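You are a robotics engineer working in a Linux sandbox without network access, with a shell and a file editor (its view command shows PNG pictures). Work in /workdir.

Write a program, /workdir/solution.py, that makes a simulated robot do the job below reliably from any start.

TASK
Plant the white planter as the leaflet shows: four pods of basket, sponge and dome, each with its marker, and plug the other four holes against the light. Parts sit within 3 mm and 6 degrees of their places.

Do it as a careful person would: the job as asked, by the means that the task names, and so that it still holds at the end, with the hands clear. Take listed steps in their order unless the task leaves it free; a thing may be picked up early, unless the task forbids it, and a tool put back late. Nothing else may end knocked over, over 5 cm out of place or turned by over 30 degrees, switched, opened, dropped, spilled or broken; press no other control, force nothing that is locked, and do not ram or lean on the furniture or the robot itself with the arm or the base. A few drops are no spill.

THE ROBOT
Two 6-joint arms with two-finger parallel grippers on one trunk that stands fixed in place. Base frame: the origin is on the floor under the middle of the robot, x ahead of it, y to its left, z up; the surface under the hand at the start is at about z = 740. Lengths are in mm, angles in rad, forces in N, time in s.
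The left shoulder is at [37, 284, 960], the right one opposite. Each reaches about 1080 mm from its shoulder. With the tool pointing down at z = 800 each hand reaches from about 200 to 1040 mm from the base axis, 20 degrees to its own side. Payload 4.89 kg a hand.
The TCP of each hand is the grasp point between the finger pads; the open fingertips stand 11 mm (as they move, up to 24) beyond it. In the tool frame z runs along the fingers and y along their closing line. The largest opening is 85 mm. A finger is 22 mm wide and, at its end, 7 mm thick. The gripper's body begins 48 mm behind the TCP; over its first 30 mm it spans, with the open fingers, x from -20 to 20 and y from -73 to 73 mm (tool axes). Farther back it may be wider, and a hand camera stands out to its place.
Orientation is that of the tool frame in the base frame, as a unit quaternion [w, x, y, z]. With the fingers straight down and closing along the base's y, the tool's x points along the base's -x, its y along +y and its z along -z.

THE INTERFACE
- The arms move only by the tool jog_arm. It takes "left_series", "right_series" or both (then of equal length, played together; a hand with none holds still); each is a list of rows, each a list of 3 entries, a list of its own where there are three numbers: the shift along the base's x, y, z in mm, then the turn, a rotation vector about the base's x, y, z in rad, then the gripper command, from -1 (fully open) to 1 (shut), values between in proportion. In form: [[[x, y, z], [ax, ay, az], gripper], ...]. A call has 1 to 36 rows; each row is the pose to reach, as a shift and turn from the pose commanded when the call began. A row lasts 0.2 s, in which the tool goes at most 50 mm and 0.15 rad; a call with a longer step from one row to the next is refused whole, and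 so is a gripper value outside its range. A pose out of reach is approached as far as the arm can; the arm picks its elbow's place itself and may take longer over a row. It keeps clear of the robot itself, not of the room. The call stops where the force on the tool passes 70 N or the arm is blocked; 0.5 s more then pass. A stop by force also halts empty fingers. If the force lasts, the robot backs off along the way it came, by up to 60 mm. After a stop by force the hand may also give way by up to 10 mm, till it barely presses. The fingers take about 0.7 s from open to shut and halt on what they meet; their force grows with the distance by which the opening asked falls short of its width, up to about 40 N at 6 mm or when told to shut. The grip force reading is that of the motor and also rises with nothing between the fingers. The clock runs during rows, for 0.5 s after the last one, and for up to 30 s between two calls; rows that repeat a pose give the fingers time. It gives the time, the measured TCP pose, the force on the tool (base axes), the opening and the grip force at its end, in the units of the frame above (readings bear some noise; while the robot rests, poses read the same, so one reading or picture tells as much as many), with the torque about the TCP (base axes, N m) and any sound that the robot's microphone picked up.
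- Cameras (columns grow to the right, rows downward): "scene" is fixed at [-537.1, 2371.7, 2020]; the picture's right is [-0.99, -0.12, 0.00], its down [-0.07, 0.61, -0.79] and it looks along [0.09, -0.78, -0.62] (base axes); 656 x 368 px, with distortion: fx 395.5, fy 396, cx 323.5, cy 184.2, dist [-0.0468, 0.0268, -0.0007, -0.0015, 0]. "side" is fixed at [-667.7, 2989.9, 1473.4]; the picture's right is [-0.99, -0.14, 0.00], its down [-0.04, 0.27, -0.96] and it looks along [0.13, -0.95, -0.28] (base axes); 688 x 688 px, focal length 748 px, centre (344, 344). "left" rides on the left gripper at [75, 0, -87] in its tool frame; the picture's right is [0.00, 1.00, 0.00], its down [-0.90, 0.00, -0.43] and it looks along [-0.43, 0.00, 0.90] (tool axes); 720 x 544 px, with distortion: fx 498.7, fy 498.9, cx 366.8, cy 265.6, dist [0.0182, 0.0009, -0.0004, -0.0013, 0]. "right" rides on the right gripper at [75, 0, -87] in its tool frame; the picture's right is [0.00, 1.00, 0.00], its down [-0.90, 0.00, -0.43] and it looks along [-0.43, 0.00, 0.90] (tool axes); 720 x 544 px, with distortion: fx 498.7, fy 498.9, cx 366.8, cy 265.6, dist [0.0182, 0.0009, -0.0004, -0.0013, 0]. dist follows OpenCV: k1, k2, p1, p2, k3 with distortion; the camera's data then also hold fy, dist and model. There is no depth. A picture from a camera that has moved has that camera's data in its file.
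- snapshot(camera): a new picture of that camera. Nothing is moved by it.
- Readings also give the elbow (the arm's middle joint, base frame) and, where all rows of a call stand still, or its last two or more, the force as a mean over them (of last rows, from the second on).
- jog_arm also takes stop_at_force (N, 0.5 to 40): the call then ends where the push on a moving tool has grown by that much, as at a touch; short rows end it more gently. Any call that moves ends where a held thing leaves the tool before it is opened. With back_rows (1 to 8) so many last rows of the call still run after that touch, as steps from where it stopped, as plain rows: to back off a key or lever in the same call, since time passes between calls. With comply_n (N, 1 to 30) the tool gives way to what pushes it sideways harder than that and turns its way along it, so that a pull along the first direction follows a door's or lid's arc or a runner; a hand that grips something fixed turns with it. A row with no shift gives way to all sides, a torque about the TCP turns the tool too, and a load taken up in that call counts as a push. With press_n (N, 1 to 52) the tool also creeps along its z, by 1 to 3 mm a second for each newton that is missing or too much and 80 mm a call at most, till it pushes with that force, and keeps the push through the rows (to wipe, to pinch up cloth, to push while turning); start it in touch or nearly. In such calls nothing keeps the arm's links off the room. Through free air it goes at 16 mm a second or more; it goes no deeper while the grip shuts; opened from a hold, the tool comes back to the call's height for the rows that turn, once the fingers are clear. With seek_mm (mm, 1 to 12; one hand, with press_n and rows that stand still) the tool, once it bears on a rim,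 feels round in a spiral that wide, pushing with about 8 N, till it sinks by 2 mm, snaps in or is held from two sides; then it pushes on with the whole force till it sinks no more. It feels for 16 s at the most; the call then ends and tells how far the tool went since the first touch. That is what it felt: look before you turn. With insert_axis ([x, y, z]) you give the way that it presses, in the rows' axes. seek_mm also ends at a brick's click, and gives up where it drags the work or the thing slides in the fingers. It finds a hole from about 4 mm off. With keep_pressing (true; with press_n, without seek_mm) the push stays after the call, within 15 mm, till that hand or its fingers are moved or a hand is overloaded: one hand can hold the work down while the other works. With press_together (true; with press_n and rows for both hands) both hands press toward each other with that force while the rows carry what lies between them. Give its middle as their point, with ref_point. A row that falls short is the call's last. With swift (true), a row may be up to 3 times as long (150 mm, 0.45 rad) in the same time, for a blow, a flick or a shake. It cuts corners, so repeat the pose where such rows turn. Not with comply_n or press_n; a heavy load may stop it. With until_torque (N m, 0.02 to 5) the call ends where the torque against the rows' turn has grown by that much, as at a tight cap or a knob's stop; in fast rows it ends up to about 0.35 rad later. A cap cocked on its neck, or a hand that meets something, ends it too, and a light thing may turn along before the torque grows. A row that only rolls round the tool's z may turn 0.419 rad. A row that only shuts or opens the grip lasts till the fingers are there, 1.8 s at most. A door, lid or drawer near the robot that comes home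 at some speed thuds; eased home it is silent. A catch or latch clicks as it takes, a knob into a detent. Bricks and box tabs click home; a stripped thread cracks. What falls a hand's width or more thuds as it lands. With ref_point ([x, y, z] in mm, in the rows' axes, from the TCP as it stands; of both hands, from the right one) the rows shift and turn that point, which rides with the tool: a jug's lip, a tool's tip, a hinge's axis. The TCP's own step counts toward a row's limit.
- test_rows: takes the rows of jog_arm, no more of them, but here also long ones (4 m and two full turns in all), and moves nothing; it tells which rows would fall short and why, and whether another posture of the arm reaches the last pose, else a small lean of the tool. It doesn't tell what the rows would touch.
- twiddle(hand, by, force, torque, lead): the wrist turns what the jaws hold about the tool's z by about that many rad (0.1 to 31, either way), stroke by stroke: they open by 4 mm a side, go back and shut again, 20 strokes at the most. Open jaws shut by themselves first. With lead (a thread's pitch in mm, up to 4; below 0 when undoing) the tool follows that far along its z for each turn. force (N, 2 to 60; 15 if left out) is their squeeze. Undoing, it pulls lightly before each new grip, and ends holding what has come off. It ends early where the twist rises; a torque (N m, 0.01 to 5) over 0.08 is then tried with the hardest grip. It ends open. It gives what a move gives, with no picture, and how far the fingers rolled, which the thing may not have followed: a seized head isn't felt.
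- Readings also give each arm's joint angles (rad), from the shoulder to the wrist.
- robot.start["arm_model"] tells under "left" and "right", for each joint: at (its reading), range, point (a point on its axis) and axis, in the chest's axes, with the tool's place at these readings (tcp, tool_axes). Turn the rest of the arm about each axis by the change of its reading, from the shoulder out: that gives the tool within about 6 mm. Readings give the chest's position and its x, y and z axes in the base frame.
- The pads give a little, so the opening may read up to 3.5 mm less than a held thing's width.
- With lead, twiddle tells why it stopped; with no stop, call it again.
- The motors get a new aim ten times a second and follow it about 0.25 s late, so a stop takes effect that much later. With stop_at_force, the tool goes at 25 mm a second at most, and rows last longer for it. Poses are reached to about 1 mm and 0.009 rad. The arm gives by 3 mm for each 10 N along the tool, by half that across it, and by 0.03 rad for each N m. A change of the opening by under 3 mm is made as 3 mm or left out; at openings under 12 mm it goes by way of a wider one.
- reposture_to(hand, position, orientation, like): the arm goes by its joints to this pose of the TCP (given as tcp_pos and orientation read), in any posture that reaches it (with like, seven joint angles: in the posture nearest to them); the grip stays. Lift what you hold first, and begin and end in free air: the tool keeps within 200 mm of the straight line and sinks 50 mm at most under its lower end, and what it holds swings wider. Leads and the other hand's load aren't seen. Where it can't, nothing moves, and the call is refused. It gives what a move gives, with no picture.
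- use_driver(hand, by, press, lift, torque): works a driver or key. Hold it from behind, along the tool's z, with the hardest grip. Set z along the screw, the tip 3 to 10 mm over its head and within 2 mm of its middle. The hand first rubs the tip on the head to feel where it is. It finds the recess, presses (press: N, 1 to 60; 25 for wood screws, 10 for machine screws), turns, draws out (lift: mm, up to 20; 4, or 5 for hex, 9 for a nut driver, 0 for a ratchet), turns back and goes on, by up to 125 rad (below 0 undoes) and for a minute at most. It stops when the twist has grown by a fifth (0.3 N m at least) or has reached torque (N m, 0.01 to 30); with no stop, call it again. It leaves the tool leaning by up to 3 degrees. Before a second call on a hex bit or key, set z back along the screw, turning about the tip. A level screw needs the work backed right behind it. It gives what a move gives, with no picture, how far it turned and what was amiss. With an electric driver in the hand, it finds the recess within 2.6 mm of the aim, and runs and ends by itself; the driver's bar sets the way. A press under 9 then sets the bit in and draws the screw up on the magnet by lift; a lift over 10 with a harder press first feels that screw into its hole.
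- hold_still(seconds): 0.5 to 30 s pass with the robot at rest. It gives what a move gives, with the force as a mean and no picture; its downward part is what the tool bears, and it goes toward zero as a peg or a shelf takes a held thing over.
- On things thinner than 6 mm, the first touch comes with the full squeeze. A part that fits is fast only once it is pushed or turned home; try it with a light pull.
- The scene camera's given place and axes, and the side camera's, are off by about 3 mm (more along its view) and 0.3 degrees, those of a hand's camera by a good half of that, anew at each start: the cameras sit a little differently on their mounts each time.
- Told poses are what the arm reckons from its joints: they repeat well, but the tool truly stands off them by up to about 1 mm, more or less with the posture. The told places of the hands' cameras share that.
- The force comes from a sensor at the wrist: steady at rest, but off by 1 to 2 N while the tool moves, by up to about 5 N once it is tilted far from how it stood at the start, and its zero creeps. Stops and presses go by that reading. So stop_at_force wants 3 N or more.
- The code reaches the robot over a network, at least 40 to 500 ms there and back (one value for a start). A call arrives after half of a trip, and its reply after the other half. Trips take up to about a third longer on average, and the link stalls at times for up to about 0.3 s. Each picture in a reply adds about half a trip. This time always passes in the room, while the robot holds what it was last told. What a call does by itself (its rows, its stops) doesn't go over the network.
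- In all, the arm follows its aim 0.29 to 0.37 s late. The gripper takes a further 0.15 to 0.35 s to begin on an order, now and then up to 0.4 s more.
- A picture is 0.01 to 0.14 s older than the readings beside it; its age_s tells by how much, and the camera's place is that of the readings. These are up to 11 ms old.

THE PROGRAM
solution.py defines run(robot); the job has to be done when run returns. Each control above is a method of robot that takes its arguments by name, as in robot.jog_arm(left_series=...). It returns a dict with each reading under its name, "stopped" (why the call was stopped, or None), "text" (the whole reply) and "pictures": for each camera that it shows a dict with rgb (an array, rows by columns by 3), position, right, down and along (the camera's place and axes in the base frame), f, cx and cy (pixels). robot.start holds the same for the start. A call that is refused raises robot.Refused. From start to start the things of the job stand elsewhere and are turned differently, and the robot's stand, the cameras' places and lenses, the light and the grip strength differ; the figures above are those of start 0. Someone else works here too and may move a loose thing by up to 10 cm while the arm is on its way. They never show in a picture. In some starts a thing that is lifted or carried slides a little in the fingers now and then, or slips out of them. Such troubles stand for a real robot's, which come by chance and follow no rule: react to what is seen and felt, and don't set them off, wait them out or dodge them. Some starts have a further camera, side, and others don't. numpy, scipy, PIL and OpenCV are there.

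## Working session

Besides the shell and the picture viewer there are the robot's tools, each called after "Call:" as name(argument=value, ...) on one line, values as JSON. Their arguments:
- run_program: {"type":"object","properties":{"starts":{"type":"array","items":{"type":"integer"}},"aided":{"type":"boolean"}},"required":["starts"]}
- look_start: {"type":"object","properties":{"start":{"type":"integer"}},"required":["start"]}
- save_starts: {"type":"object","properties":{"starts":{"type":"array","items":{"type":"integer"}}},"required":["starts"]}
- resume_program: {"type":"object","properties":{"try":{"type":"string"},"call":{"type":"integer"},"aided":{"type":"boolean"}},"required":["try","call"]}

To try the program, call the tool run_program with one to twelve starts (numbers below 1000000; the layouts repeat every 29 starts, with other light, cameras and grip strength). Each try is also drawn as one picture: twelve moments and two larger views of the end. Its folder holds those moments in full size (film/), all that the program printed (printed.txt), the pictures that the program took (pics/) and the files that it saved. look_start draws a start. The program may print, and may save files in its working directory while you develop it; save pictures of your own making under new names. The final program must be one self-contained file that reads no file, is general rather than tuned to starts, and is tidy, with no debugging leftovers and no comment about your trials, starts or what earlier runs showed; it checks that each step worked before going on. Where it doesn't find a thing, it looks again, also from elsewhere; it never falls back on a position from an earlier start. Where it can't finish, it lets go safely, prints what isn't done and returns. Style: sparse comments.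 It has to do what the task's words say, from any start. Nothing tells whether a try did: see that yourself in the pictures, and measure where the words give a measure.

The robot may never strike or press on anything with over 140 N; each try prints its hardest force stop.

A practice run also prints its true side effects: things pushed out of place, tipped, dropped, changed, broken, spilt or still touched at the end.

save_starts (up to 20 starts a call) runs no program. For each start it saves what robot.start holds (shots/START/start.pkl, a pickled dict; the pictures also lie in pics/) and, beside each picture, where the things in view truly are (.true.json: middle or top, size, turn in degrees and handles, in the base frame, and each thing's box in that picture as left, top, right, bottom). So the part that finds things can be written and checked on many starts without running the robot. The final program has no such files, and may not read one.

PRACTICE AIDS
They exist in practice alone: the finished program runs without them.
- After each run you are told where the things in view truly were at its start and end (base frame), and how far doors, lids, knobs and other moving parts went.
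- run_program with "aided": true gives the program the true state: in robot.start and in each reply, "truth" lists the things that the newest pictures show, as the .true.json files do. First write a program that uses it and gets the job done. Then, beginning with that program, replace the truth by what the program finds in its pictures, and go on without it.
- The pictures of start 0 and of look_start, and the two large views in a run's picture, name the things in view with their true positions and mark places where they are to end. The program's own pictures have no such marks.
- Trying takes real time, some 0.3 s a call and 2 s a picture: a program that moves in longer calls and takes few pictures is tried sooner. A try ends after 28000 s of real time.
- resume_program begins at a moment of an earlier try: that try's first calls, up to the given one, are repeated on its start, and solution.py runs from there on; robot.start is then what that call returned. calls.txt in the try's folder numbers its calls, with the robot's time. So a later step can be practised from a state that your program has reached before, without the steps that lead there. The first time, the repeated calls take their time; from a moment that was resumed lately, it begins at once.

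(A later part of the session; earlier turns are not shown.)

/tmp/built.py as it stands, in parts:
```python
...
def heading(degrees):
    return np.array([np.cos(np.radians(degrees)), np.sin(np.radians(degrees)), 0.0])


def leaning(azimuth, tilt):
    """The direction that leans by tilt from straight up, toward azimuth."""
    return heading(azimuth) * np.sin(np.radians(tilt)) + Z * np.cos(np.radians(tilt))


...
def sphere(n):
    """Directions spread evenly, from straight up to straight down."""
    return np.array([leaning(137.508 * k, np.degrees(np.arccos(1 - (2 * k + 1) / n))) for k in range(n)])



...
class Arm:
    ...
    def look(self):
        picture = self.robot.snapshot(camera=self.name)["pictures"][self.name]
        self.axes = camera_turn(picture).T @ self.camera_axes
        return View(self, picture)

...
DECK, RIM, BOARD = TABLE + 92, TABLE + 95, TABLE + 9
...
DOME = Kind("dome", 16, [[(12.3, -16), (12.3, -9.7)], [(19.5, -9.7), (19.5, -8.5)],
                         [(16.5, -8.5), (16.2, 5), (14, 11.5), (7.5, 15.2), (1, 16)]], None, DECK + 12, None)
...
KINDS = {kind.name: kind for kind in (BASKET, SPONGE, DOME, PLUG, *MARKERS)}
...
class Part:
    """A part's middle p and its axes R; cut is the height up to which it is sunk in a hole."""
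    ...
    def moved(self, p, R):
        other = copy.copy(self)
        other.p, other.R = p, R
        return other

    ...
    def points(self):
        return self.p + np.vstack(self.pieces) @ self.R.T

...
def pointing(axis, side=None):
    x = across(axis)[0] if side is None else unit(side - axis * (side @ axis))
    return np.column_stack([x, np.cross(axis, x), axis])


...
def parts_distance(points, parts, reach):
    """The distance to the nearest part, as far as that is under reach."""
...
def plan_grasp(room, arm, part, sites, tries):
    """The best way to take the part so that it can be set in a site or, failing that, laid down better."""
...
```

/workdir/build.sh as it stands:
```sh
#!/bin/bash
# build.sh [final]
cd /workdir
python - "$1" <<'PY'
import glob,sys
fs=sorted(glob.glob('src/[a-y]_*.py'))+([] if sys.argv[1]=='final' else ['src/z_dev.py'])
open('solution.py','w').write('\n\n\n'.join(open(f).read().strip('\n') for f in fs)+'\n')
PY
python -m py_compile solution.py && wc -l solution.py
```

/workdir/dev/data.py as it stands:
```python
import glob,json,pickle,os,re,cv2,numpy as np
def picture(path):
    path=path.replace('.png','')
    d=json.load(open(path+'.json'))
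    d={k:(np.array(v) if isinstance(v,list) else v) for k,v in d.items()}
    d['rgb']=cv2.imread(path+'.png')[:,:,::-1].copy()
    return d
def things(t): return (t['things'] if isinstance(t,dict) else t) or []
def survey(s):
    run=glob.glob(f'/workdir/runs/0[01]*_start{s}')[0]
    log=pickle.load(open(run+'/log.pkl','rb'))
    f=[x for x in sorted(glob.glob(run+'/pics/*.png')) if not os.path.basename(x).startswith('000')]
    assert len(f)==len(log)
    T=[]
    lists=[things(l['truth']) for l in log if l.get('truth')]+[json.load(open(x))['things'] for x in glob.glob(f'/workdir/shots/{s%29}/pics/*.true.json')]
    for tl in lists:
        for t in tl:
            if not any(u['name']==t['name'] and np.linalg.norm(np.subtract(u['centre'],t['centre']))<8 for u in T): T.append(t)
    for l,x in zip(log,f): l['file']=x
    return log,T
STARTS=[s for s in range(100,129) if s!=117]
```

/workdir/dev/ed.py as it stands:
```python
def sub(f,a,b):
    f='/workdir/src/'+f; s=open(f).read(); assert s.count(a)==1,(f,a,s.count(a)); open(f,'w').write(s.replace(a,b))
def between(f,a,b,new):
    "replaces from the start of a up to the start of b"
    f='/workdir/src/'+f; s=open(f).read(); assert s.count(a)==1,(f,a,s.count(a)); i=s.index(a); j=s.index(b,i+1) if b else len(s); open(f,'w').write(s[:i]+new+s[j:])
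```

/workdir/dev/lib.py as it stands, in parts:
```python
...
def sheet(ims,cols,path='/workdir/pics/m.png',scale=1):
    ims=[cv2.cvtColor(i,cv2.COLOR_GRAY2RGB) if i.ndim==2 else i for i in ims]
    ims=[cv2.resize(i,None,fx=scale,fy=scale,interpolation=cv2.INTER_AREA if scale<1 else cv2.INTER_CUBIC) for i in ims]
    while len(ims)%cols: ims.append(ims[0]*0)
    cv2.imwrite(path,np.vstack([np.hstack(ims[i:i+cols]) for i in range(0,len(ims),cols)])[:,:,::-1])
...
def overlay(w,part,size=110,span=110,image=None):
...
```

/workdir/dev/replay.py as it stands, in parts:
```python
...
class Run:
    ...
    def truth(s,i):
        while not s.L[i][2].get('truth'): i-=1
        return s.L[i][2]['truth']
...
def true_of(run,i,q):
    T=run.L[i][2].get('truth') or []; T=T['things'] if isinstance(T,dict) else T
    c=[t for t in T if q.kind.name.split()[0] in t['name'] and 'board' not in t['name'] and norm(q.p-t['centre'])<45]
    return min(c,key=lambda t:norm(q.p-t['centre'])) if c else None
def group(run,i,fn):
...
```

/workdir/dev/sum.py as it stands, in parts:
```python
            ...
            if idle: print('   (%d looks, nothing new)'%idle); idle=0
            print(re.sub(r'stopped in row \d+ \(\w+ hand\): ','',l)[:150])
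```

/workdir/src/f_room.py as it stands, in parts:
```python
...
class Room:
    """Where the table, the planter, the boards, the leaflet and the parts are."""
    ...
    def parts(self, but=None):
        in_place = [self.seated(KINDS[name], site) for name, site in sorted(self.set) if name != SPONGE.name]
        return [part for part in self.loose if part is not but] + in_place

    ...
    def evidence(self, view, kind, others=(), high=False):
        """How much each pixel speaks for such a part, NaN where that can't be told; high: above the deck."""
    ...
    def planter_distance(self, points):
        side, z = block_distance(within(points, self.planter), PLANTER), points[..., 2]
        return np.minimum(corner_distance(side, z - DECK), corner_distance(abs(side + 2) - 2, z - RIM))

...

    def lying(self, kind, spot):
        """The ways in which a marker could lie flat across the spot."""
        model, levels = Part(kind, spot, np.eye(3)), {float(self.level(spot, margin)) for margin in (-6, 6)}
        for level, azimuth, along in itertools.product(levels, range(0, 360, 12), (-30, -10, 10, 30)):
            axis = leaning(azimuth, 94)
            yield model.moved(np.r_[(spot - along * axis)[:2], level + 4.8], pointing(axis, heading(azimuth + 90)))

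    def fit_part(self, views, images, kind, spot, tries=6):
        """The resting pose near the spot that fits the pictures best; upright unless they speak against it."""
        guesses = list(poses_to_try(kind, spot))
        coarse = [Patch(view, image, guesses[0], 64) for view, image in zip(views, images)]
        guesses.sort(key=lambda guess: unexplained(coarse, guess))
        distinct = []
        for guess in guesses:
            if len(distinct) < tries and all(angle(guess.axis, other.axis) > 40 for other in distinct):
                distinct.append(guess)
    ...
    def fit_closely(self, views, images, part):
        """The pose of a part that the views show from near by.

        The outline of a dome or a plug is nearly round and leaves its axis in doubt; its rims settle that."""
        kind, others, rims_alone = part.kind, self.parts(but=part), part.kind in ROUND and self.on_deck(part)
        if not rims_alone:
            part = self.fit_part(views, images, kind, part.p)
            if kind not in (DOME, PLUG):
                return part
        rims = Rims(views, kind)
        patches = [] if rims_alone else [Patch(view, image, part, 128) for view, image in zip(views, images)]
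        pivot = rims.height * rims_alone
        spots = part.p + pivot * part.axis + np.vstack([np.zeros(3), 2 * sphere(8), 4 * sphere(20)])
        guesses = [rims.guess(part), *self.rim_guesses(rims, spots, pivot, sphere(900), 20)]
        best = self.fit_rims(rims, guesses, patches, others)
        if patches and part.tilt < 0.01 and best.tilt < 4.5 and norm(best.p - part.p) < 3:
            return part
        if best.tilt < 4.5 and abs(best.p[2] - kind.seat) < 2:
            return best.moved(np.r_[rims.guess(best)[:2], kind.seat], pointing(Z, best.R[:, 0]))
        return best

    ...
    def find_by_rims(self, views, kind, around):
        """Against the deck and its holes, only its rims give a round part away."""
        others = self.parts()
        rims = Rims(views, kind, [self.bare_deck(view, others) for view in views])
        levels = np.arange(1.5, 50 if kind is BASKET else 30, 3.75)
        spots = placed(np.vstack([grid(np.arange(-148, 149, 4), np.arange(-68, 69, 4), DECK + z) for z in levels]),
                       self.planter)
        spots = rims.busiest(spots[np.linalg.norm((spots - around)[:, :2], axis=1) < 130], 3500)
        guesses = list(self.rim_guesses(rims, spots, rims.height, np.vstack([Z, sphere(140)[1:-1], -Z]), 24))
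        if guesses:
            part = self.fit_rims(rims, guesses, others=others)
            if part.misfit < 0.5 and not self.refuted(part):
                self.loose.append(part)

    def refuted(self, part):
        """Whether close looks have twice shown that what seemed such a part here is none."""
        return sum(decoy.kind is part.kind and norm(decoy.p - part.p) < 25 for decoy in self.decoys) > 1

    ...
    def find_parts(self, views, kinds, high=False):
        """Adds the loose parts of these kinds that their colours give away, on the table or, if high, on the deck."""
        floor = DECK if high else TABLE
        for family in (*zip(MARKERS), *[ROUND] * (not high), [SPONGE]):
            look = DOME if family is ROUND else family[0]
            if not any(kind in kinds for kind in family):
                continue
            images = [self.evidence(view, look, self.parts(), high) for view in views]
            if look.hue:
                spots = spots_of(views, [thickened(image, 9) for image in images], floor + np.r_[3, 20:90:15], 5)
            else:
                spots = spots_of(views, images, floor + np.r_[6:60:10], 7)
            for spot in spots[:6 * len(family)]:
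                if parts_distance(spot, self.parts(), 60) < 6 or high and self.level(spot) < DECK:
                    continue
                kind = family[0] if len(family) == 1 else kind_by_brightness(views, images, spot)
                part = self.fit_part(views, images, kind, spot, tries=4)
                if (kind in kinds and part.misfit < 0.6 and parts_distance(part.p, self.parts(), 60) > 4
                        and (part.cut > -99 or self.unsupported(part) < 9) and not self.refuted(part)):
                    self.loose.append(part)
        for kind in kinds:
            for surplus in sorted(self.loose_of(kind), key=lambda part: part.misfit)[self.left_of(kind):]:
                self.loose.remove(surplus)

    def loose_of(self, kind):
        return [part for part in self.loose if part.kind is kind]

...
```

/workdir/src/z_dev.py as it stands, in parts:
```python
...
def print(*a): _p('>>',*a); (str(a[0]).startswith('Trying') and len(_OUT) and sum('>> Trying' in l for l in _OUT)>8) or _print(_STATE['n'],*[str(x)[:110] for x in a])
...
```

View /workdir/pics/m.png

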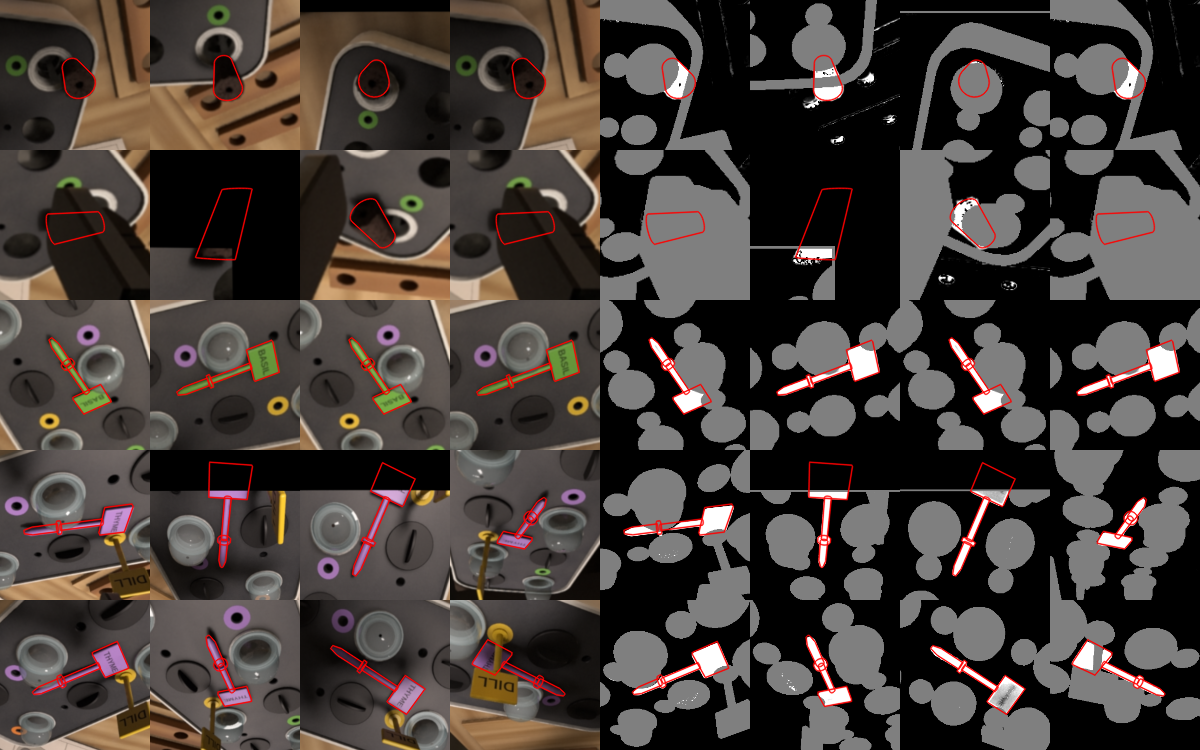

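```bash
cd /workdir/dev; python - <<'E'
from ed import *
sub('f_room.py',"""                if parts_distance(spot, self.parts(), 60) < 6 or high and self.level(spot) < DECK:
""","""                known = self.loose_of(look) if look.hue else self.parts()
                if parts_distance(spot, known, 60) < 6 or high and self.level(spot) < DECK:
""")
sub('f_room.py',"parts_distance(part.p, self.parts(), 60) > 4","parts_distance(part.p, known, 60) > 4")
between('f_room.py','    def lying(','    def fit_part(','''    def lying(self, kind, spot):
        """The ways in which a marker could lie across the spot, its flag flat or on edge."""
        model, levels = Part(kind, spot, np.eye(3)), {float(self.level(spot, margin)) for margin in (-6, 6)}
        for level, azimuth, along in itertools.product(levels, range(0, 360, 12), (-30, -10, 10, 30)):
            for tilt, height, side in ((94, 4.8, heading(azimuth + 90)), (80, 10, Z)):
                axis = leaning(azimuth, tilt)
                yield model.moved(np.r_[(spot - along * axis)[:2], level + height], pointing(axis, side))

''')
E
cat > t47.py <<'E'
from replay import *
ims=[]
run=Run('030_start136'); j,V,ks=group(run,595,'examine'); r=j.room; kind=KINDS['basil marker']; q0=r.loose_of(kind)[0]; r.loose=[q for q in r.loose if q.kind is not kind]
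I=[r.evidence(v,kind,r.parts(),False) for v in V]
f=r.fit_part(V,I,kind,q0.p); t=true_of(run,ks[-1],f); print(q0.p,f.p.round(),f.tilt,f.misfit,t, r.planter_distance(f.points()).min())
pl=plan_grasp(r,j.arm,f,[j.colours[kind.name]],0); print(pl and (pl.cost,pl.grip,pl.site))
V=(V*2)[:4]; I=(I*2)[:4]
ims+=[overlay(v,f,150,130) for v in V]+[overlay(v,f,150,130,x) for v,x in zip(V,I)]
run=Run('030_start131'); j,V,ks=group(run,289,'look_around'); r=j.room
T=run.truth(ks[-1]); T=T['things'] if isinstance(T,dict) else T
print([(t['centre'],t['tilt'],t['yaw']) for t in T if 'dome' in t['name'] and t['centre'][2]>820], r.set)
import lib
fr=lib.Room.fit_rims
def g(s,*a,**k):
    global F
    F=fr(s,*a,**k); print('rims',F.p.round(),F.tilt,F.misfit,F.dbg); return F
lib.Room.fit_rims=g
r.find_by_rims(V,DOME,np.array([650,-37,832.]))
c=F.moved(np.array([650,-37,849.]),F.R)
ims+=[overlay(v,F,150,130) for v in V]+[overlay(v,c,150,130) for v in V]
sheet(ims,8)
E
python t47.py
```

```text
[377.05979086 -62.2703479  751.41273713] [372. -60. 750.] 80.02821703846844 0.1806380021090766 {'name': 'basil marker', 'centre': [371.0, -60.0, 750.0], 'size': [28.0, 11.0, 86.0], 'yaw': -22.0, 'tilt': 80, 'foot_top_z': [728.0, 772.0]} 13.531285088803173
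None
[([651.0, -36.0, 849.0], 103, -5.0)] {('sponge', 7), ('basket', 4), ('sponge', 3), ('basket', 7), ('sponge', 0), ('basket', 3), ('basket', 0), ('sponge', 4)}
rims [653. -36. 858.] 12.74395923185289 0.5457515517956285 0.57
```

View /workdir/pics/m.png

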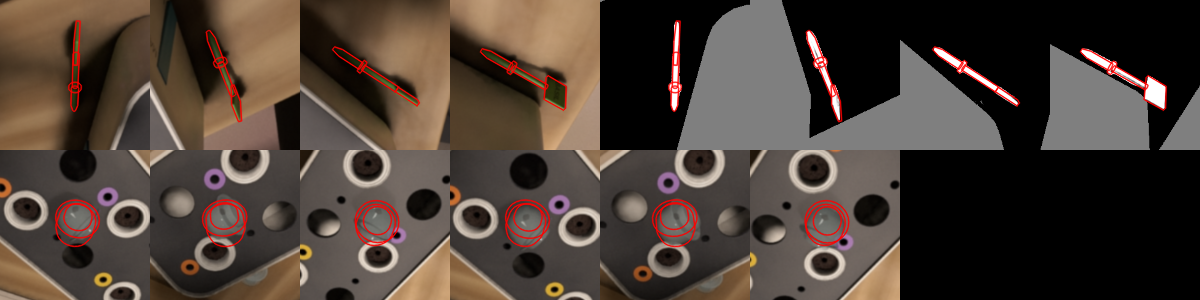

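```bash
cd /workdir/dev; python - <<'E'
from ed import *
sub('f_room.py',"if part.misfit < 0.5 and not self.refuted(part):","if part.misfit < 0.58 and not self.refuted(part):")
sub('f_room.py',"""        spots = part.p + pivot * part.axis + np.vstack([np.zeros(3), 2 * sphere(8), 4 * sphere(20)])
""","""        shells = [np.zeros(3), 2 * sphere(8), 4 * sphere(20)] + [7 * sphere(50), 10 * sphere(90)] * rims_alone
        spots = part.p + pivot * part.axis + np.vstack(shells)
""")
E
cat t37.py | head -30; timeout 500 python t37.py 2>&1 | tail -22 | cut -c1-170; cd ..; ./build.sh
```

```text
from replay import *
def tr(run,i,name):
    T=run.truth(i); T=T['things'] if isinstance(T,dict) else T
    return [(np.round(t['centre']).tolist(),t['tilt']) for t in T if name in t['name'] and 'board' not in t['name'] and t['centre'][2]>800]
for name,i,kind,spot in (('028_start107',59,BASKET,(383,10)),('028_start107',618,DOME,(471,0)),('028_start107',618,PLUG,(471,0)),('028_start107',696,DOME,(471,0)),('028_start107',664,PLUG,(568,-99)),('028_start107',696,PLUG,(505,-61)),('028_start107',696,BASKET,(400,0)),('028_start105',104,BASKET,(600,-20)),('028_start105',549,BASKET,(600,60)),('028_start105',549,DOME,(600,60)),('028_start105',549,PLUG,(600,60))):
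    run=Run(name); j,V,ks=group(run,i,'look_around'); r=j.room; r.loose=[q for q in r.loose if not(q.kind is kind and r.on_deck(q))]
    t0=time.time(); n=len(r.loose); f=Room.fit_rims; got=[]
    r.fit_rims=lambda *a,**k:(got.append(f(r,*a,**k)),got[-1])[1]
    r.find_by_rims(V,kind,np.array([*spot,DECK])); q=got[-1]
    print(name[-3:],ks,kind.name,len(r.loose)>n,q.p.round(),'t%.0f m%.2f'%(q.tilt,q.misfit),q.dbg,'%.0fs'%(time.time()-t0),tr(run,ks[-1],kind.name))
107 [54, 56, 59] basket True [390.  39. 857.] t7 m0.31 0.69 3s [([391.0, 41.0, 856.0], 0)]
107 [613, 615, 618] dome True [444. -27. 839.] t148 m0.24 0.66 7s [([444.0, -28.0, 839.0], 148)]
107 [613, 615, 618] plug True [441. -31. 849.] t31 m0.26 0.65 8s []
107 [692, 694, 696] dome True [444. -27. 838.] t152 m0.28 0.64 10s [([444.0, -28.0, 839.0], 148), ([478.0, 28.0, 844.0], 0)]
107 [660, 662, 664] plug True [ 568. -100.  836.] t5 m0.25 0.7 10s [([568.0, -101.0, 835.0], 0)]
107 [692, 694, 696] plug True [441. -32. 849.] t31 m0.26 0.63 8s [([568.0, -101.0, 835.0], 0)]
107 [692, 694, 696] basket False [399.  26. 856.] t168 m0.68 0.53 4s [([477.0, 28.0, 810.0], 0), ([392.0, 48.0, 856.0], 0)]
105 [99, 101, 104] basket True [573. -22. 811.] t4 m0.23 0.78 3s [([568.0, 123.0, 810.0], 0)]
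105 [544, 546, 549] basket True [576. -20. 828.] t4 m0.57 0.49 4s [([567.0, 122.0, 810.0], 0), ([575.0, -21.0, 825.0], 0), ([635.0, 54.0, 810.0], 0)]
105 [544, 546, 549] dome True [577. -22. 841.] t161 m0.56 0.49 9s []
105 [544, 546, 549] plug True [578. -20. 844.] t161 m0.55 0.44 14s []
2017 solution.py
```

Call:
run_program(starts=[140,141,142,143,144,145,146,147])

```text
start 140: the program ran to its end; ended at 1359 s after 542 calls; force stops 0; side effects: pl dome broken; picture: runs/031_start140/film.png
truly, at the start (base frame, mm): white planter middle [697.0, 3.0, 787.0], turned -90.0 degrees; pod basket middle [570.0, 275.0, 773.0], turned 108.0 degrees; sown peat sponge middle [621.0, 360.0, 768.0], turned -48.0 degrees; pod dome middle [561.0, -221.0, 765.0], turned -17.0 degrees; hole plug middle [546.0, -324.0, 755.0], turned -8.0 degrees; basil marker middle [598.0, -385.0, 794.0], turned -91.0 degrees; pod basket middle [673.0, 251.0, 773.0], turned -90.0 degrees; sown peat sponge middle [673.0, 326.0, 768.0], turned -90.0 degrees; pod dome middle [668.0, -192.0, 759.0], turned 77.0 degrees; hole plug middle [658.0, -282.0, 759.0], turned -179.0 degrees; dill marker middle [670.0, -387.0, 794.0], turned -91.0 degrees; pod basket middle [762.0, 217.0, 773.0], turned 61.0 degrees; sown peat sponge middle [727.0, 297.0, 768.0], turned -122.0 degrees; pod dome middle [745.0, -248.0, 765.0], turned -91.0 degrees; hole plug middle [743.0, -321.0, 759.0], turned -41.0 degrees; thyme marker middle [742.0, -388.0, 794.0], turned -91.0 degrees
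truly, at the end (base frame, mm): white planter middle [697.0, 3.0, 787.0], turned -90.0 degrees; pod basket middle [665.0, 123.0, 810.0], turned 90.0 degrees; sown peat sponge middle [665.0, 123.0, 807.0], turned -69.0 degrees; pod dome middle [729.0, -94.0, 844.0], turned -4.0 degrees; hole plug middle [665.0, -93.0, 835.0], turned 90.0 degrees; basil marker middle [666.0, 91.0, 847.0], turned -90.0 degrees; pod basket middle [666.0, -21.0, 810.0], turned -120.0 degrees; sown peat sponge middle [666.0, -21.0, 807.0], turned -120.0 degrees; pod dome middle [666.0, -21.0, 844.0], turned 21.0 degrees; hole plug middle [730.0, 123.0, 835.0], turned -90.0 degrees; dill marker middle [729.0, 19.0, 847.0], turned -90.0 degrees; pod basket middle [729.0, 51.0, 810.0], turned 21.0 degrees; sown peat sponge middle [729.0, 51.0, 807.0], turned -135.0 degrees; pod dome middle [729.0, 50.0, 844.0], turned 44.0 degrees; hole plug middle [665.0, 51.0, 835.0], turned 90.0 degrees; thyme marker middle [665.0, -52.0, 847.0], turned -90.0 degrees
230 Trying again: the dome was not gripped
239 Trying again: the dome is no longer where it was
280 Trying again: the dome was not gripped
316 Trying again: the dome was not gripped
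328 Trying again: the dome was not gripped
342 Trying again: the dome was not gripped

start 141: the program ran to its end; ended at 1115 s after 506 calls; force stops 0; side effects: none; picture: runs/031_start141/film.png
truly, at the start (base frame, mm): white planter middle [496.0, 18.0, 787.0], turned -86.0 degrees; pod basket middle [320.0, 252.0, 752.0], turned -98.0 degrees; sown peat sponge middle [389.0, 382.0, 750.0], turned 167.0 degrees; pod dome middle [342.0, -175.0, 756.0], turned 76.0 degrees; pod basket middle [473.0, 251.0, 773.0], turned -90.0 degrees; sown peat sponge middle [492.0, 355.0, 768.0], turned -154.0 degrees; pod dome middle [443.0, -246.0, 765.0], turned -127.0 degrees; hole plug middle [473.0, -317.0, 759.0], turned -65.0 degrees; dill marker middle [473.0, -384.0, 794.0], turned -90.0 degrees; pod basket middle [538.0, 217.0, 773.0], turned 7.0 degrees; sown peat sponge middle [569.0, 389.0, 750.0], turned 175.0 degrees; pod dome middle [516.0, -230.0, 765.0], turned -67.0 degrees; hole plug middle [545.0, -317.0, 759.0], turned -40.0 degrees; thyme marker middle [545.0, -384.0, 794.0], turned -90.0 degrees; pod basket middle [622.0, 152.0, 764.0], turned 96.0 degrees; sown peat sponge middle [617.0, 326.0, 768.0], turned -90.0 degrees
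truly, at the end (base frame, mm): white planter middle [496.0, 18.0, 787.0], turned -86.0 degrees; pod basket middle [536.0, -76.0, 810.0], turned -62.0 degrees; sown peat sponge middle [466.0, -10.0, 807.0], turned 96.0 degrees; pod dome middle [467.0, -9.0, 844.0], turned 93.0 degrees; hole plug middle [519.0, 139.0, 835.0], turned 95.0 degrees; pod basket middle [456.0, 134.0, 810.0], turned -116.0 degrees; sown peat sponge middle [456.0, 134.0, 807.0], turned -174.0 degrees; pod dome middle [536.0, -76.0, 844.0], turned -110.0 degrees; pod basket middle [525.0, 67.0, 810.0], turned -60.0 degrees; sown peat sponge middle [536.0, -76.0, 807.0], turned 14.0 degrees; pod dome middle [525.0, 67.0, 844.0], turned -34.0 degrees; pod basket middle [466.0, -10.0, 810.0], turned 58.0 degrees; sown peat sponge middle [525.0, 67.0, 807.0], turned -116.0 degrees; pod dome middle [456.0, 134.0, 844.0], turned -50.0 degrees; mint marker middle [538.0, -108.0, 847.0], turned -86.0 degrees; dome board middle [509.0, -309.0, 759.0], turned -90.0 degrees

start 142: the program ran to its end; ended at 1500 s after 676 calls; force stops 0; side effects: pl dome broken; picture: runs/031_start142/film.png
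truly, at the start (base frame, mm): white planter middle [702.0, 11.0, 787.0], turned -79.0 degrees; pod basket middle [496.0, 188.0, 755.0], turned 167.0 degrees; sown peat sponge middle [489.0, 349.0, 750.0], turned -92.0 degrees; pod dome middle [507.0, -165.0, 756.0], turned -108.0 degrees; hole plug middle [543.0, -335.0, 759.0], turned -90.0 degrees; pod basket middle [623.0, 251.0, 773.0], turned -90.0 degrees; sown peat sponge middle [603.0, 386.0, 750.0], turned 180.0 degrees; pod dome middle [600.0, -235.0, 765.0], turned -113.0 degrees; hole plug middle [615.0, -334.0, 759.0], turned -65.0 degrees; dill marker middle [615.0, -401.0, 794.0], turned -90.0 degrees; pod basket middle [695.0, 251.0, 773.0], turned -90.0 degrees; sown peat sponge middle [695.0, 326.0, 768.0], turned -90.0 degrees; pod dome middle [686.0, -261.0, 765.0], turned -90.0 degrees; hole plug middle [687.0, -334.0, 759.0], turned -40.0 degrees; thyme marker middle [687.0, -401.0, 794.0], turned -90.0 degrees; pod basket middle [767.0, 251.0, 773.0], turned -90.0 degrees
truly, at the end (base frame, mm): white planter middle [702.0, 11.0, 787.0], turned -79.0 degrees; pod basket middle [751.0, -77.0, 810.0], turned -106.0 degrees; sown peat sponge middle [675.0, -18.0, 807.0], turned 55.0 degrees; pod dome middle [676.0, -19.0, 844.0], turned -78.0 degrees; pod basket middle [649.0, 122.0, 810.0], turned -109.0 degrees; sown peat sponge middle [751.0, -77.0, 807.0], turned 60.0 degrees; pod dome middle [649.0, 122.0, 844.0], turned -87.0 degrees; hole plug middle [662.0, 52.0, 835.0], turned 101.0 degrees; dill marker middle [730.0, 33.0, 847.0], turned -79.0 degrees; pod basket middle [724.0, 63.0, 810.0], turned -127.0 degrees; sown peat sponge middle [649.0, 122.0, 807.0], turned -119.0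 degrees; pod dome middle [724.0, 64.0, 844.0], turned 45.0 degrees; hole plug middle [738.0, -8.0, 835.0], turned 101.0 degrees; pod basket middle [675.0, -18.0, 810.0], turned -109.0 degrees; sown peat sponge middle [724.0, 63.0, 807.0], turned -110.0 degrees; pod dome middle [752.0, -78.0, 844.0], turned -56.0 degrees
206 Trying again: the sponge is no longer where it was
215 Trying again: the sponge is no longer where it was
275 Trying again: the dome was not gripped
289 Trying again: the dome slipped out of the fingers
325 Trying again: the dome was not gripped
344 Trying again: the dome was not gripped
363 Trying again: the dome slipped out of the fingers
392 Trying again: the dome was not gripped

start 143: the program ran to its end; ended at 1302 s after 593 calls; force stops 0; side effects: none; picture: runs/031_start143/film.png
truly, at the start (base frame, mm): white planter middle [650.0, -71.0, 787.0], turned -30.0 degrees; pod basket middle [471.0, 110.0, 752.0], turned 90.0 degrees; sown peat sponge middle [551.0, 226.0, 768.0], turned -90.0 degrees; pod dome middle [527.0, -259.0, 756.0], turned -37.0 degrees; hole plug middle [501.0, -381.0, 755.0], turned 73.0 degrees; basil marker middle [551.0, -484.0, 794.0], turned -90.0 degrees; pod basket middle [623.0, 151.0, 773.0], turned -90.0 degrees; sown peat sponge middle [589.0, 282.0, 750.0], turned -3.0 degrees; pod dome middle [623.0, -290.0, 760.0], turned 166.0 degrees; hole plug middle [623.0, -417.0, 759.0], turned -65.0 degrees; dill marker middle [623.0, -484.0, 794.0], turned -90.0 degrees; pod basket middle [695.0, 151.0, 773.0], turned -90.0 degrees; sown peat sponge middle [703.0, 296.0, 750.0], turned -17.0 degrees; pod dome middle [679.0, -339.0, 765.0], turned 92.0 degrees; hole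 plug middle [710.0, -428.0, 759.0], turned 91.0 degrees; thyme marker middle [695.0, -484.0, 794.0], turned -90.0 degrees
truly, at the end (base frame, mm): white planter middle [650.0, -71.0, 787.0], turned -30.0 degrees; pod basket middle [749.0, -92.0, 810.0], turned 172.0 degrees; sown peat sponge middle [625.0, -19.0, 807.0], turned 128.0 degrees; pod dome middle [531.0, -37.0, 844.0], turned -7.0 degrees; hole plug middle [563.0, 16.0, 835.0], turned -30.0 degrees; basil marker middle [558.0, -54.0, 847.0], turned -31.0 degrees; pod basket middle [531.0, -38.0, 810.0], turned -121.0 degrees; sown peat sponge middle [749.0, -92.0, 807.0], turned 170.0 degrees; pod dome middle [750.0, -92.0, 844.0], turned 88.0 degrees; hole plug middle [717.0, -147.0, 835.0], turned -30.0 degrees; dill marker middle [652.0, -35.0, 847.0], turned -30.0 degrees; pod basket middle [626.0, -19.0, 810.0], turned -121.0 degrees; sown peat sponge middle [655.0, -111.0, 807.0], turned 163.0 degrees; pod dome middle [655.0, -111.0, 844.0], turned 107.0 degrees; hole plug middle [594.0, -75.0, 835.0], turned 150.0 degrees; thyme marker middle [683.0, -127.0, 847.0], turned -30.0 degrees
132 Trying again: the sponge slipped out of the fingers

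start 144: the program ran to its end; ended at 1327 s after 543 calls; force stops 0; side effects: none; picture: runs/031_start144/film.png
truly, at the start (base frame, mm): white planter middle [590.0, 19.0, 787.0], turned 99.0 degrees; pod basket middle [444.0, 186.0, 755.0], turned 12.0 degrees; sown peat sponge middle [451.0, 326.0, 768.0], turned -90.0 degrees; pod dome middle [410.0, -189.0, 760.0], turned -176.0 degrees; hole plug middle [440.0, -275.0, 759.0], turned 67.0 degrees; basil marker middle [451.0, -384.0, 794.0], turned -90.0 degrees; pod basket middle [523.0, 251.0, 773.0], turned -90.0 degrees; sown peat sponge middle [523.0, 326.0, 768.0], turned -90.0 degrees; pod dome middle [491.0, -184.0, 756.0], turned -87.0 degrees; hole plug middle [523.0, -317.0, 759.0], turned -65.0 degrees; dill marker middle [523.0, -384.0, 794.0], turned -90.0 degrees; pod basket middle [595.0, 251.0, 773.0], turned -90.0 degrees; sown peat sponge middle [611.0, 383.0, 750.0], turned -38.0 degrees; pod dome middle [614.0, -188.0, 757.0], turned -101.0 degrees; hole plug middle [595.0, -317.0, 759.0], turned -40.0 degrees; thyme marker middle [595.0, -384.0, 794.0], turned -90.0 degrees
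truly, at the end (base frame, mm): white planter middle [590.0, 19.0, 787.0], turned 99.0 degrees; pod basket middle [640.0, -93.0, 810.0], turned 16.0 degrees; sown peat sponge middle [545.0, 111.0, 807.0], turned -111.0 degrees; pod dome middle [619.0, 50.0, 844.0], turned 104.0 degrees; hole plug middle [606.0, 121.0, 835.0], turned 99.0 degrees; basil marker middle [635.0, -63.0, 847.0], turned 99.0 degrees; pod basket middle [544.0, 110.0, 810.0], turned -111.0 degrees; sown peat sponge middle [619.0, 50.0, 807.0], turned -111.0 degrees; pod dome middle [567.0, -32.0, 844.0], turned -156.0 degrees; hole plug middle [577.0, -104.0, 835.0], turned 99.0 degrees; dill marker middle [561.0, -1.0, 847.0], turned 99.0 degrees; pod basket middle [618.0, 50.0, 810.0], turned -126.0 degrees; sown peat sponge middle [639.0, -93.0, 807.0], turned 167.0 degrees; pod dome middle [639.0, -93.0, 844.0], turned 178.0 degrees; hole plug middle [555.0, 39.0, 835.0], turned 99.0 degrees; thyme marker middle [613.0, 80.0, 847.0], turned 99.0 degrees
245 Trying again: the dome slipped out of the fingers
363 Trying again: the plug slipped out of the fingers
402 Trying again: the plug slipped out of the fingers

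start 145: the program ran to its end; ended at 1162 s after 512 calls; force stops 0; side effects: none; picture: runs/031_start145/film.png
truly, at the start (base frame, mm): white planter middle [622.0, -26.0, 787.0], turned -92.0 degrees; pod basket middle [514.0, 239.0, 773.0], turned -110.0 degrees; sown peat sponge middle [517.0, 385.0, 750.0], turned 177.0 degrees; pod dome middle [495.0, -172.0, 756.0], turned 31.0 degrees; hole plug middle [529.0, -290.0, 759.0], turned 65.0 degrees; basil marker middle [551.0, -384.0, 794.0], turned -90.0 degrees; pod basket middle [632.0, 217.0, 773.0], turned -109.0 degrees; sown peat sponge middle [690.0, 382.0, 750.0], turned -22.0 degrees; pod dome middle [602.0, -252.0, 765.0], turned 154.0 degrees; hole plug middle [623.0, -317.0, 759.0], turned -65.0 degrees; dill marker middle [623.0, -384.0, 794.0], turned -90.0 degrees; pod basket middle [702.0, 213.0, 773.0], turned -102.0 degrees; sown peat sponge middle [695.0, 326.0, 768.0], turned -90.0 degrees; pod dome middle [695.0, -244.0, 765.0], turned -90.0 degrees; hole plug middle [695.0, -317.0, 759.0], turned -40.0 degrees; thyme marker middle [695.0, -384.0, 794.0], turned -90.0 degrees
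truly, at the end (base frame, mm): white planter middle [622.0, -26.0, 787.0], turned -92.0 degrees; pod basket middle [596.0, 94.0, 810.0], turned -121.0 degrees; sown peat sponge middle [658.0, 19.0, 807.0], turned 22.0 degrees; pod dome middle [657.0, 20.0, 844.0], turned 8.0 degrees; hole plug middle [659.0, 91.0, 835.0], turned 87.0 degrees; basil marker middle [594.0, 63.0, 847.0], turned -92.0 degrees; pod basket middle [589.0, -50.0, 810.0], turned -141.0 degrees; sown peat sponge middle [650.0, -125.0, 807.0], turned -167.0 degrees; pod dome middle [590.0, -49.0, 844.0], turned 156.0 degrees; hole plug middle [593.0, 22.0, 835.0], turned 88.0 degrees; dill marker middle [654.0, -12.0, 847.0], turned -92.0 degrees; pod basket middle [657.0, 19.0, 810.0], turned -124.0 degrees; sown peat sponge middle [596.0, 94.0, 807.0], turned -108.0 degrees; pod dome middle [595.0, 94.0, 844.0], turned -124.0 degrees; hole plug middle [653.0, -52.0, 835.0], turned 88.0 degrees; thyme marker middle [588.0, -81.0, 847.0], turned -93.0 degrees
222 Trying again: the dome was not gripped
254 Trying again: the dome is no longer where it was
303 Trying again: the dome is no longer where it was

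start 146: the program ran to its end; ended at 800 s after 353 calls; force stops 0; side effects: pl dome broken; picture: runs/031_start146/film.png
truly, at the start (base frame, mm): white planter middle [546.0, 10.0, 787.0], turned -81.0 degrees; pod basket middle [359.0, 188.0, 755.0], turned -42.0 degrees; sown peat sponge middle [449.0, 360.0, 768.0], turned -55.0 degrees; basil marker middle [404.0, -398.0, 794.0], turned -91.0 degrees; pod basket middle [473.0, 251.0, 773.0], turned -90.0 degrees; sown peat sponge middle [488.0, 382.0, 750.0], turned -157.0 degrees; pod dome middle [479.0, -260.0, 765.0], turned -91.0 degrees; hole plug middle [477.0, -333.0, 759.0], turned -66.0 degrees; dill marker middle [475.0, -400.0, 794.0], turned -91.0 degrees; pod basket middle [545.0, 251.0, 773.0], turned -90.0 degrees; sown peat sponge middle [545.0, 326.0, 768.0], turned -90.0 degrees; pod dome middle [551.0, -233.0, 765.0], turned -69.0 degrees; hole plug middle [549.0, -334.0, 759.0], turned -41.0 degrees; thyme marker middle [547.0, -401.0, 794.0], turned -91.0 degrees; pod basket middle [617.0, 251.0, 773.0], turned -90.0 degrees; sown peat sponge middle [617.0, 326.0, 768.0], turned -90.0 degrees
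truly, at the end (base frame, mm): white planter middle [546.0, 10.0, 787.0], turned -81.0 degrees; pod basket middle [594.0, -80.0, 810.0], turned -16.0 degrees; sown peat sponge middle [494.0, 122.0, 807.0], turned -77.0 degrees; pod dome middle [413.0, -204.0, 759.0], turned 71.0 degrees; hole plug middle [400.0, -305.0, 759.0], turned 132.0 degrees; basil marker middle [404.0, -398.0, 794.0], turned -91.0 degrees; pod basket middle [495.0, 122.0, 810.0], turned -111.0 degrees; sown peat sponge middle [593.0, -80.0, 807.0], turned 131.0 degrees; pod dome middle [479.0, -259.0, 765.0], turned -93.0 degrees; hole plug middle [477.0, -333.0, 759.0], turned -66.0 degrees; dill marker middle [476.0, -400.0, 794.0], turned -91.0 degrees; pod basket middle [571.0, 63.0, 810.0], turned -111.0 degrees; sown peat sponge middle [571.0, 64.0, 807.0], turned -111.0 degrees; pod dome middle [551.0, -233.0, 765.0], turned -72.0 degrees; hole plug middle [549.0, -334.0, 759.0], turned -41.0 degrees; thyme marker middle [547.0, -401.0, 794.0], turned -91.0 degrees
218 Trying again: the dome was not gripped
229 Trying again: the dome was not gripped
262 Trying again: the dome slipped out of the fingers
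277 Trying again: the dome was not gripped
290 Trying again: the dome was not gripped
306 Trying again: the dome was not gripped
320 Trying again: the dome was not gripped
333 Trying again: the dome was not gripped
ABORT

start 147: the program ran to its end; ended at 1164 s after 514 calls; force stops 0; side effects: none; picture: runs/031_start147/film.png
truly, at the start (base frame, mm): white planter middle [505.0, -2.0, 787.0], turned -65.0 degrees; pod basket middle [398.0, 217.0, 773.0], turned -112.0 degrees; sown peat sponge middle [370.0, 308.0, 768.0], turned -43.0 degrees; pod basket middle [473.0, 251.0, 773.0], turned -90.0 degrees; sown peat sponge middle [473.0, 326.0, 768.0], turned -90.0 degrees; pod dome middle [468.0, -250.0, 765.0], turned -86.0 degrees; hole plug middle [473.0, -322.0, 759.0], turned -61.0 degrees; dill marker middle [477.0, -389.0, 794.0], turned -86.0 degrees; pod basket middle [550.0, 285.0, 773.0], turned 76.0 degrees; sown peat sponge middle [538.0, 386.0, 750.0], turned 19.0 degrees; pod dome middle [540.0, -245.0, 765.0], turned -86.0 degrees; hole plug middle [545.0, -317.0, 759.0], turned -36.0 degrees; thyme marker middle [549.0, -384.0, 794.0], turned -86.0 degrees; pod basket middle [617.0, 251.0, 773.0], turned -90.0 degrees; sown peat sponge middle [617.0, 326.0, 768.0], turned -90.0 degrees; pod dome middle [611.0, -240.0, 765.0], turned -86.0 degrees
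truly, at the end (base frame, mm): white planter middle [505.0, -2.0, 787.0], turned -65.0 degrees; pod basket middle [426.0, 93.0, 810.0], turned -128.0 degrees; sown peat sponge middle [425.0, 93.0, 807.0], turned -58.0 degrees; pod dome middle [485.0, -38.0, 844.0], turned 76.0 degrees; hole plug middle [484.0, 120.0, 835.0], turned -65.0 degrees; basil marker middle [438.0, 65.0, 847.0], turned -65.0 degrees; pod basket middle [514.0, 54.0, 810.0], turned -110.0 degrees; sown peat sponge middle [514.0, 55.0, 807.0], turned -110.0 degrees; pod dome middle [575.0, -76.0, 844.0], turned -60.0 degrees; hole plug middle [456.0, 27.0, 835.0], turned 115.0 degrees; dill marker middle [527.0, 26.0, 847.0], turned -65.0 degrees; pod basket middle [574.0, -75.0, 810.0], turned 88.0 degrees; sown peat sponge middle [574.0, -75.0, 807.0], turned -56.0 degrees; pod dome middle [426.0, 93.0, 844.0], turned -44.0 degrees; hole plug middle [517.0, -102.0, 835.0], turned -64.0 degrees; thyme marker middle [500.0, -66.0, 847.0], turned -65.0 degrees
83 Trying again: the basket is no longer where it was
114 Trying again: the basket is no longer where it was
```

```bash
cd /workdir/dev; for s in 140 146; do echo == $s; grep -n "dome\|plan\|took\|stopped\|heard\|held" ../runs/031_start$s/dev.txt | awk -F'[][ ]' '$2>=205 && $2<=360' | grep -v "in_place\|scan\|look_around\|search" | sed 's/^[0-9]*://; s/stopped in row//; s/(right hand)//' | cut -c1-130; done
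```

```text
== 140
[210 518] took ask32.8 w33.5 f1.6 [ 0.3 -0.  18.8]
[212 521] held [-0. -0. -0.] rot0.0 
[216 530] release dome [728.8, -94.7, 844.7] t0 az-98 m0.00 F [0.1, 0.4, 0.6] w33.5
[223 546] examine dome [744.5, -249.2, 765.0] t0 az0 m0.04 
[223 546] plan c0.2 w32.55 open32 tool tilt 0 lean 0 twist -3 site 4 0.3s
[229 562]    stopped:  11 : the force on the tool changed by as mu
[229 562]    heard:  crack
[230 564] >> Trying again: the dome was not gripped
[236 576] examine dome [816.3, -250.6, 765.0] t0 az0 m0.04 
[236 576] plan c0.2 w32.55 open32 tool tilt 0 lean 0 twist -3 site 4 0.3s
[239 584] >> Trying again: the dome is no longer where it was
[246 605] examine dome [667.5, -192.3, 759.5] t30 az95 m0.08 
[246 605] plan c2.0 w32.55 open32 tool tilt 7 lean 30 twist 73 site 4 1.3s
[261 643] took ask32.8 w33.2 f0.9 [ 5.6  0.  20.2]
[263 647] held [ 0. -0.  0.] rot0.0 
[267 656] release dome [666.3, -22.1, 844.3] t0 az10 m0.00 F [-1.1, -0.2, 1.0] w33.2
[274 671] examine dome [744.2, -249.6, 765.0] t0 az0 m0.09 
[274 671] plan c-0.2 w32.55 open32 tool tilt 0 lean 0 twist 27 site 0 0.5s
[280 688] >> Trying again: the dome was not gripped
[288 706] examine dome [799.6, -275.9, 765.0] t0 az0 m0.05 
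[288 706] plan c-0.2 w32.55 open32 tool tilt 0 lean 0 twist 29 site 0 0.7s
[294 723] took ask32.5 w32.8 f1.3 [-0.   0.  18.9]
[296 725] held [-0. -0. -0.] rot0.0 
[300 736] release dome [667.0, 121.4, 844.5] t0 az136 m0.00 F [0.0, 0.5, -0.2] w32.8
[310 761] examine dome [744.0, -247.9, 765.0] t0 az0 m0.09 
[310 761] plan c2.7 w32.55 open32 tool tilt 20 lean 20 twist 6 site 3 0.2s
[316 778] >> Trying again: the dome was not gripped
[323 799] examine dome [744.7, -249.7, 765.0] t0 az0 m0.10 
[323 799] plan c-5.1 w32.55 open32 tool tilt 0 lean 0 twist -48 site 3 0.2s
[328 811] >> Trying again: the dome was not gripped
[335 829] examine dome [743.6, -247.9, 765.0] t0 az0 m0.09 
[335 829] plan c-0.4 w32.55 open32 tool tilt 20 lean 20 twist 7 site 3 0.7s
[342 846] >> Trying again: the dome was not gripped
[349 866] examine dome [744.3, -250.0, 765.0] t0 az0 m0.09 
[349 866] plan c-1.0 w32.55 open32 tool tilt 0 lean 0 twist -108 site 3 0.3s
[355 883] took ask32.8 w33.2 f1.5 [-0.2 -0.  19.3]
[358 889] held [-0. -0. -0.] rot0.0 
== 146
[211 474] examine dome [478.6, -259.3, 765.0] t0 az0 m0.13 
[211 474] plan c0.2 w32.55 open32 tool tilt 0 lean 0 twist -4 site 4 1.7s
[218 491] >> Trying again: the dome was not gripped
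[224 502] examine dome [550.4, -233.1, 765.0] t0 az0 m0.12 
[224 502] plan c0.2 w32.55 open32 tool tilt 0 lean 0 twist -6 site 4 0.9s
[229 516] >> Trying again: the dome was not gripped
[235 527] examine dome [623.1, -262.7, 765.0] t0 az0 m0.05 
[235 527] plan c0.2 w32.55 open32 tool tilt 0 lean 0 twist -2 site 4 0.5s
[241 543] took ask32.8 w33.7 f1.0 [-0.1  0.  18.7]
[243 545] held [-0. -0.  0.] rot0.0 
[247 554] release dome [518.7, -19.7, 844.1] t0 az81 m0.00 F [0.3, -0.4, 0.4] w33.7
[256 577] examine dome [413.0, -202.2, 758.5] t28 az89 m0.09 
[256 577] plan c1.8 w32.55 open32 tool tilt 18 lean 10 twist 64 site 7 0.4s
[261 589]    heard:  crack
[262 592] >> Trying again: the dome slipped out of the fingers
[272 616] examine dome [478.4, -259.2, 765.0] t0 az0 m0.14 
[272 616] plan c-0.3 w32.55 open32 tool tilt 0 lean 0 twist 26 site 7 0.7s
[277 628] >> Trying again: the dome was not gripped
[283 639] examine dome [550.5, -232.9, 765.0] t0 az0 m0.15 
[283 639] plan c-0.3 w32.55 open32 tool tilt 0 lean 0 twist 24 site 7 0.3s
[290 656] >> Trying again: the dome was not gripped
[299 680] examine dome [413.4, -203.2, 758.8] t30 az82 m0.13 
[299 680] plan c1.3 w32.55 open32 tool tilt 10 lean 20 twist 63 site 7 0.3s
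[306 694] >> Trying again: the dome was not gripped
[313 710] examine dome [478.9, -259.2, 765.0] t0 az0 m0.05 
[313 710] plan c0.2 w32.55 open32 tool tilt 0 lean 0 twist 4 site 0 0.3s
[320 727] >> Trying again: the dome was not gripped
[327 740] examine dome [550.9, -233.0, 765.0] t0 az0 m0.10 
[327 740] plan c0.2 w32.55 open32 tool tilt 0 lean 0 twist -1 site 0 0.3s
[333 754] >> Trying again: the dome was not gripped
[341 770] examine dome [414.2, -203.5, 758.7] t28 az75 m0.07 
[341 770] plan c2.3 w32.55 open32 tool tilt 10 lean 20 twist -45 site 0 0.5s
[346 782] >> Trying again: the dome was not gripped
[353 800] examine dome [478.5, -258.9, 765.0] t0 az0 m0.14 
[353 800] plan c-5.2 w32.55 open32 tool tilt 0 lean 0 twist -49 site 7 0.4s
```

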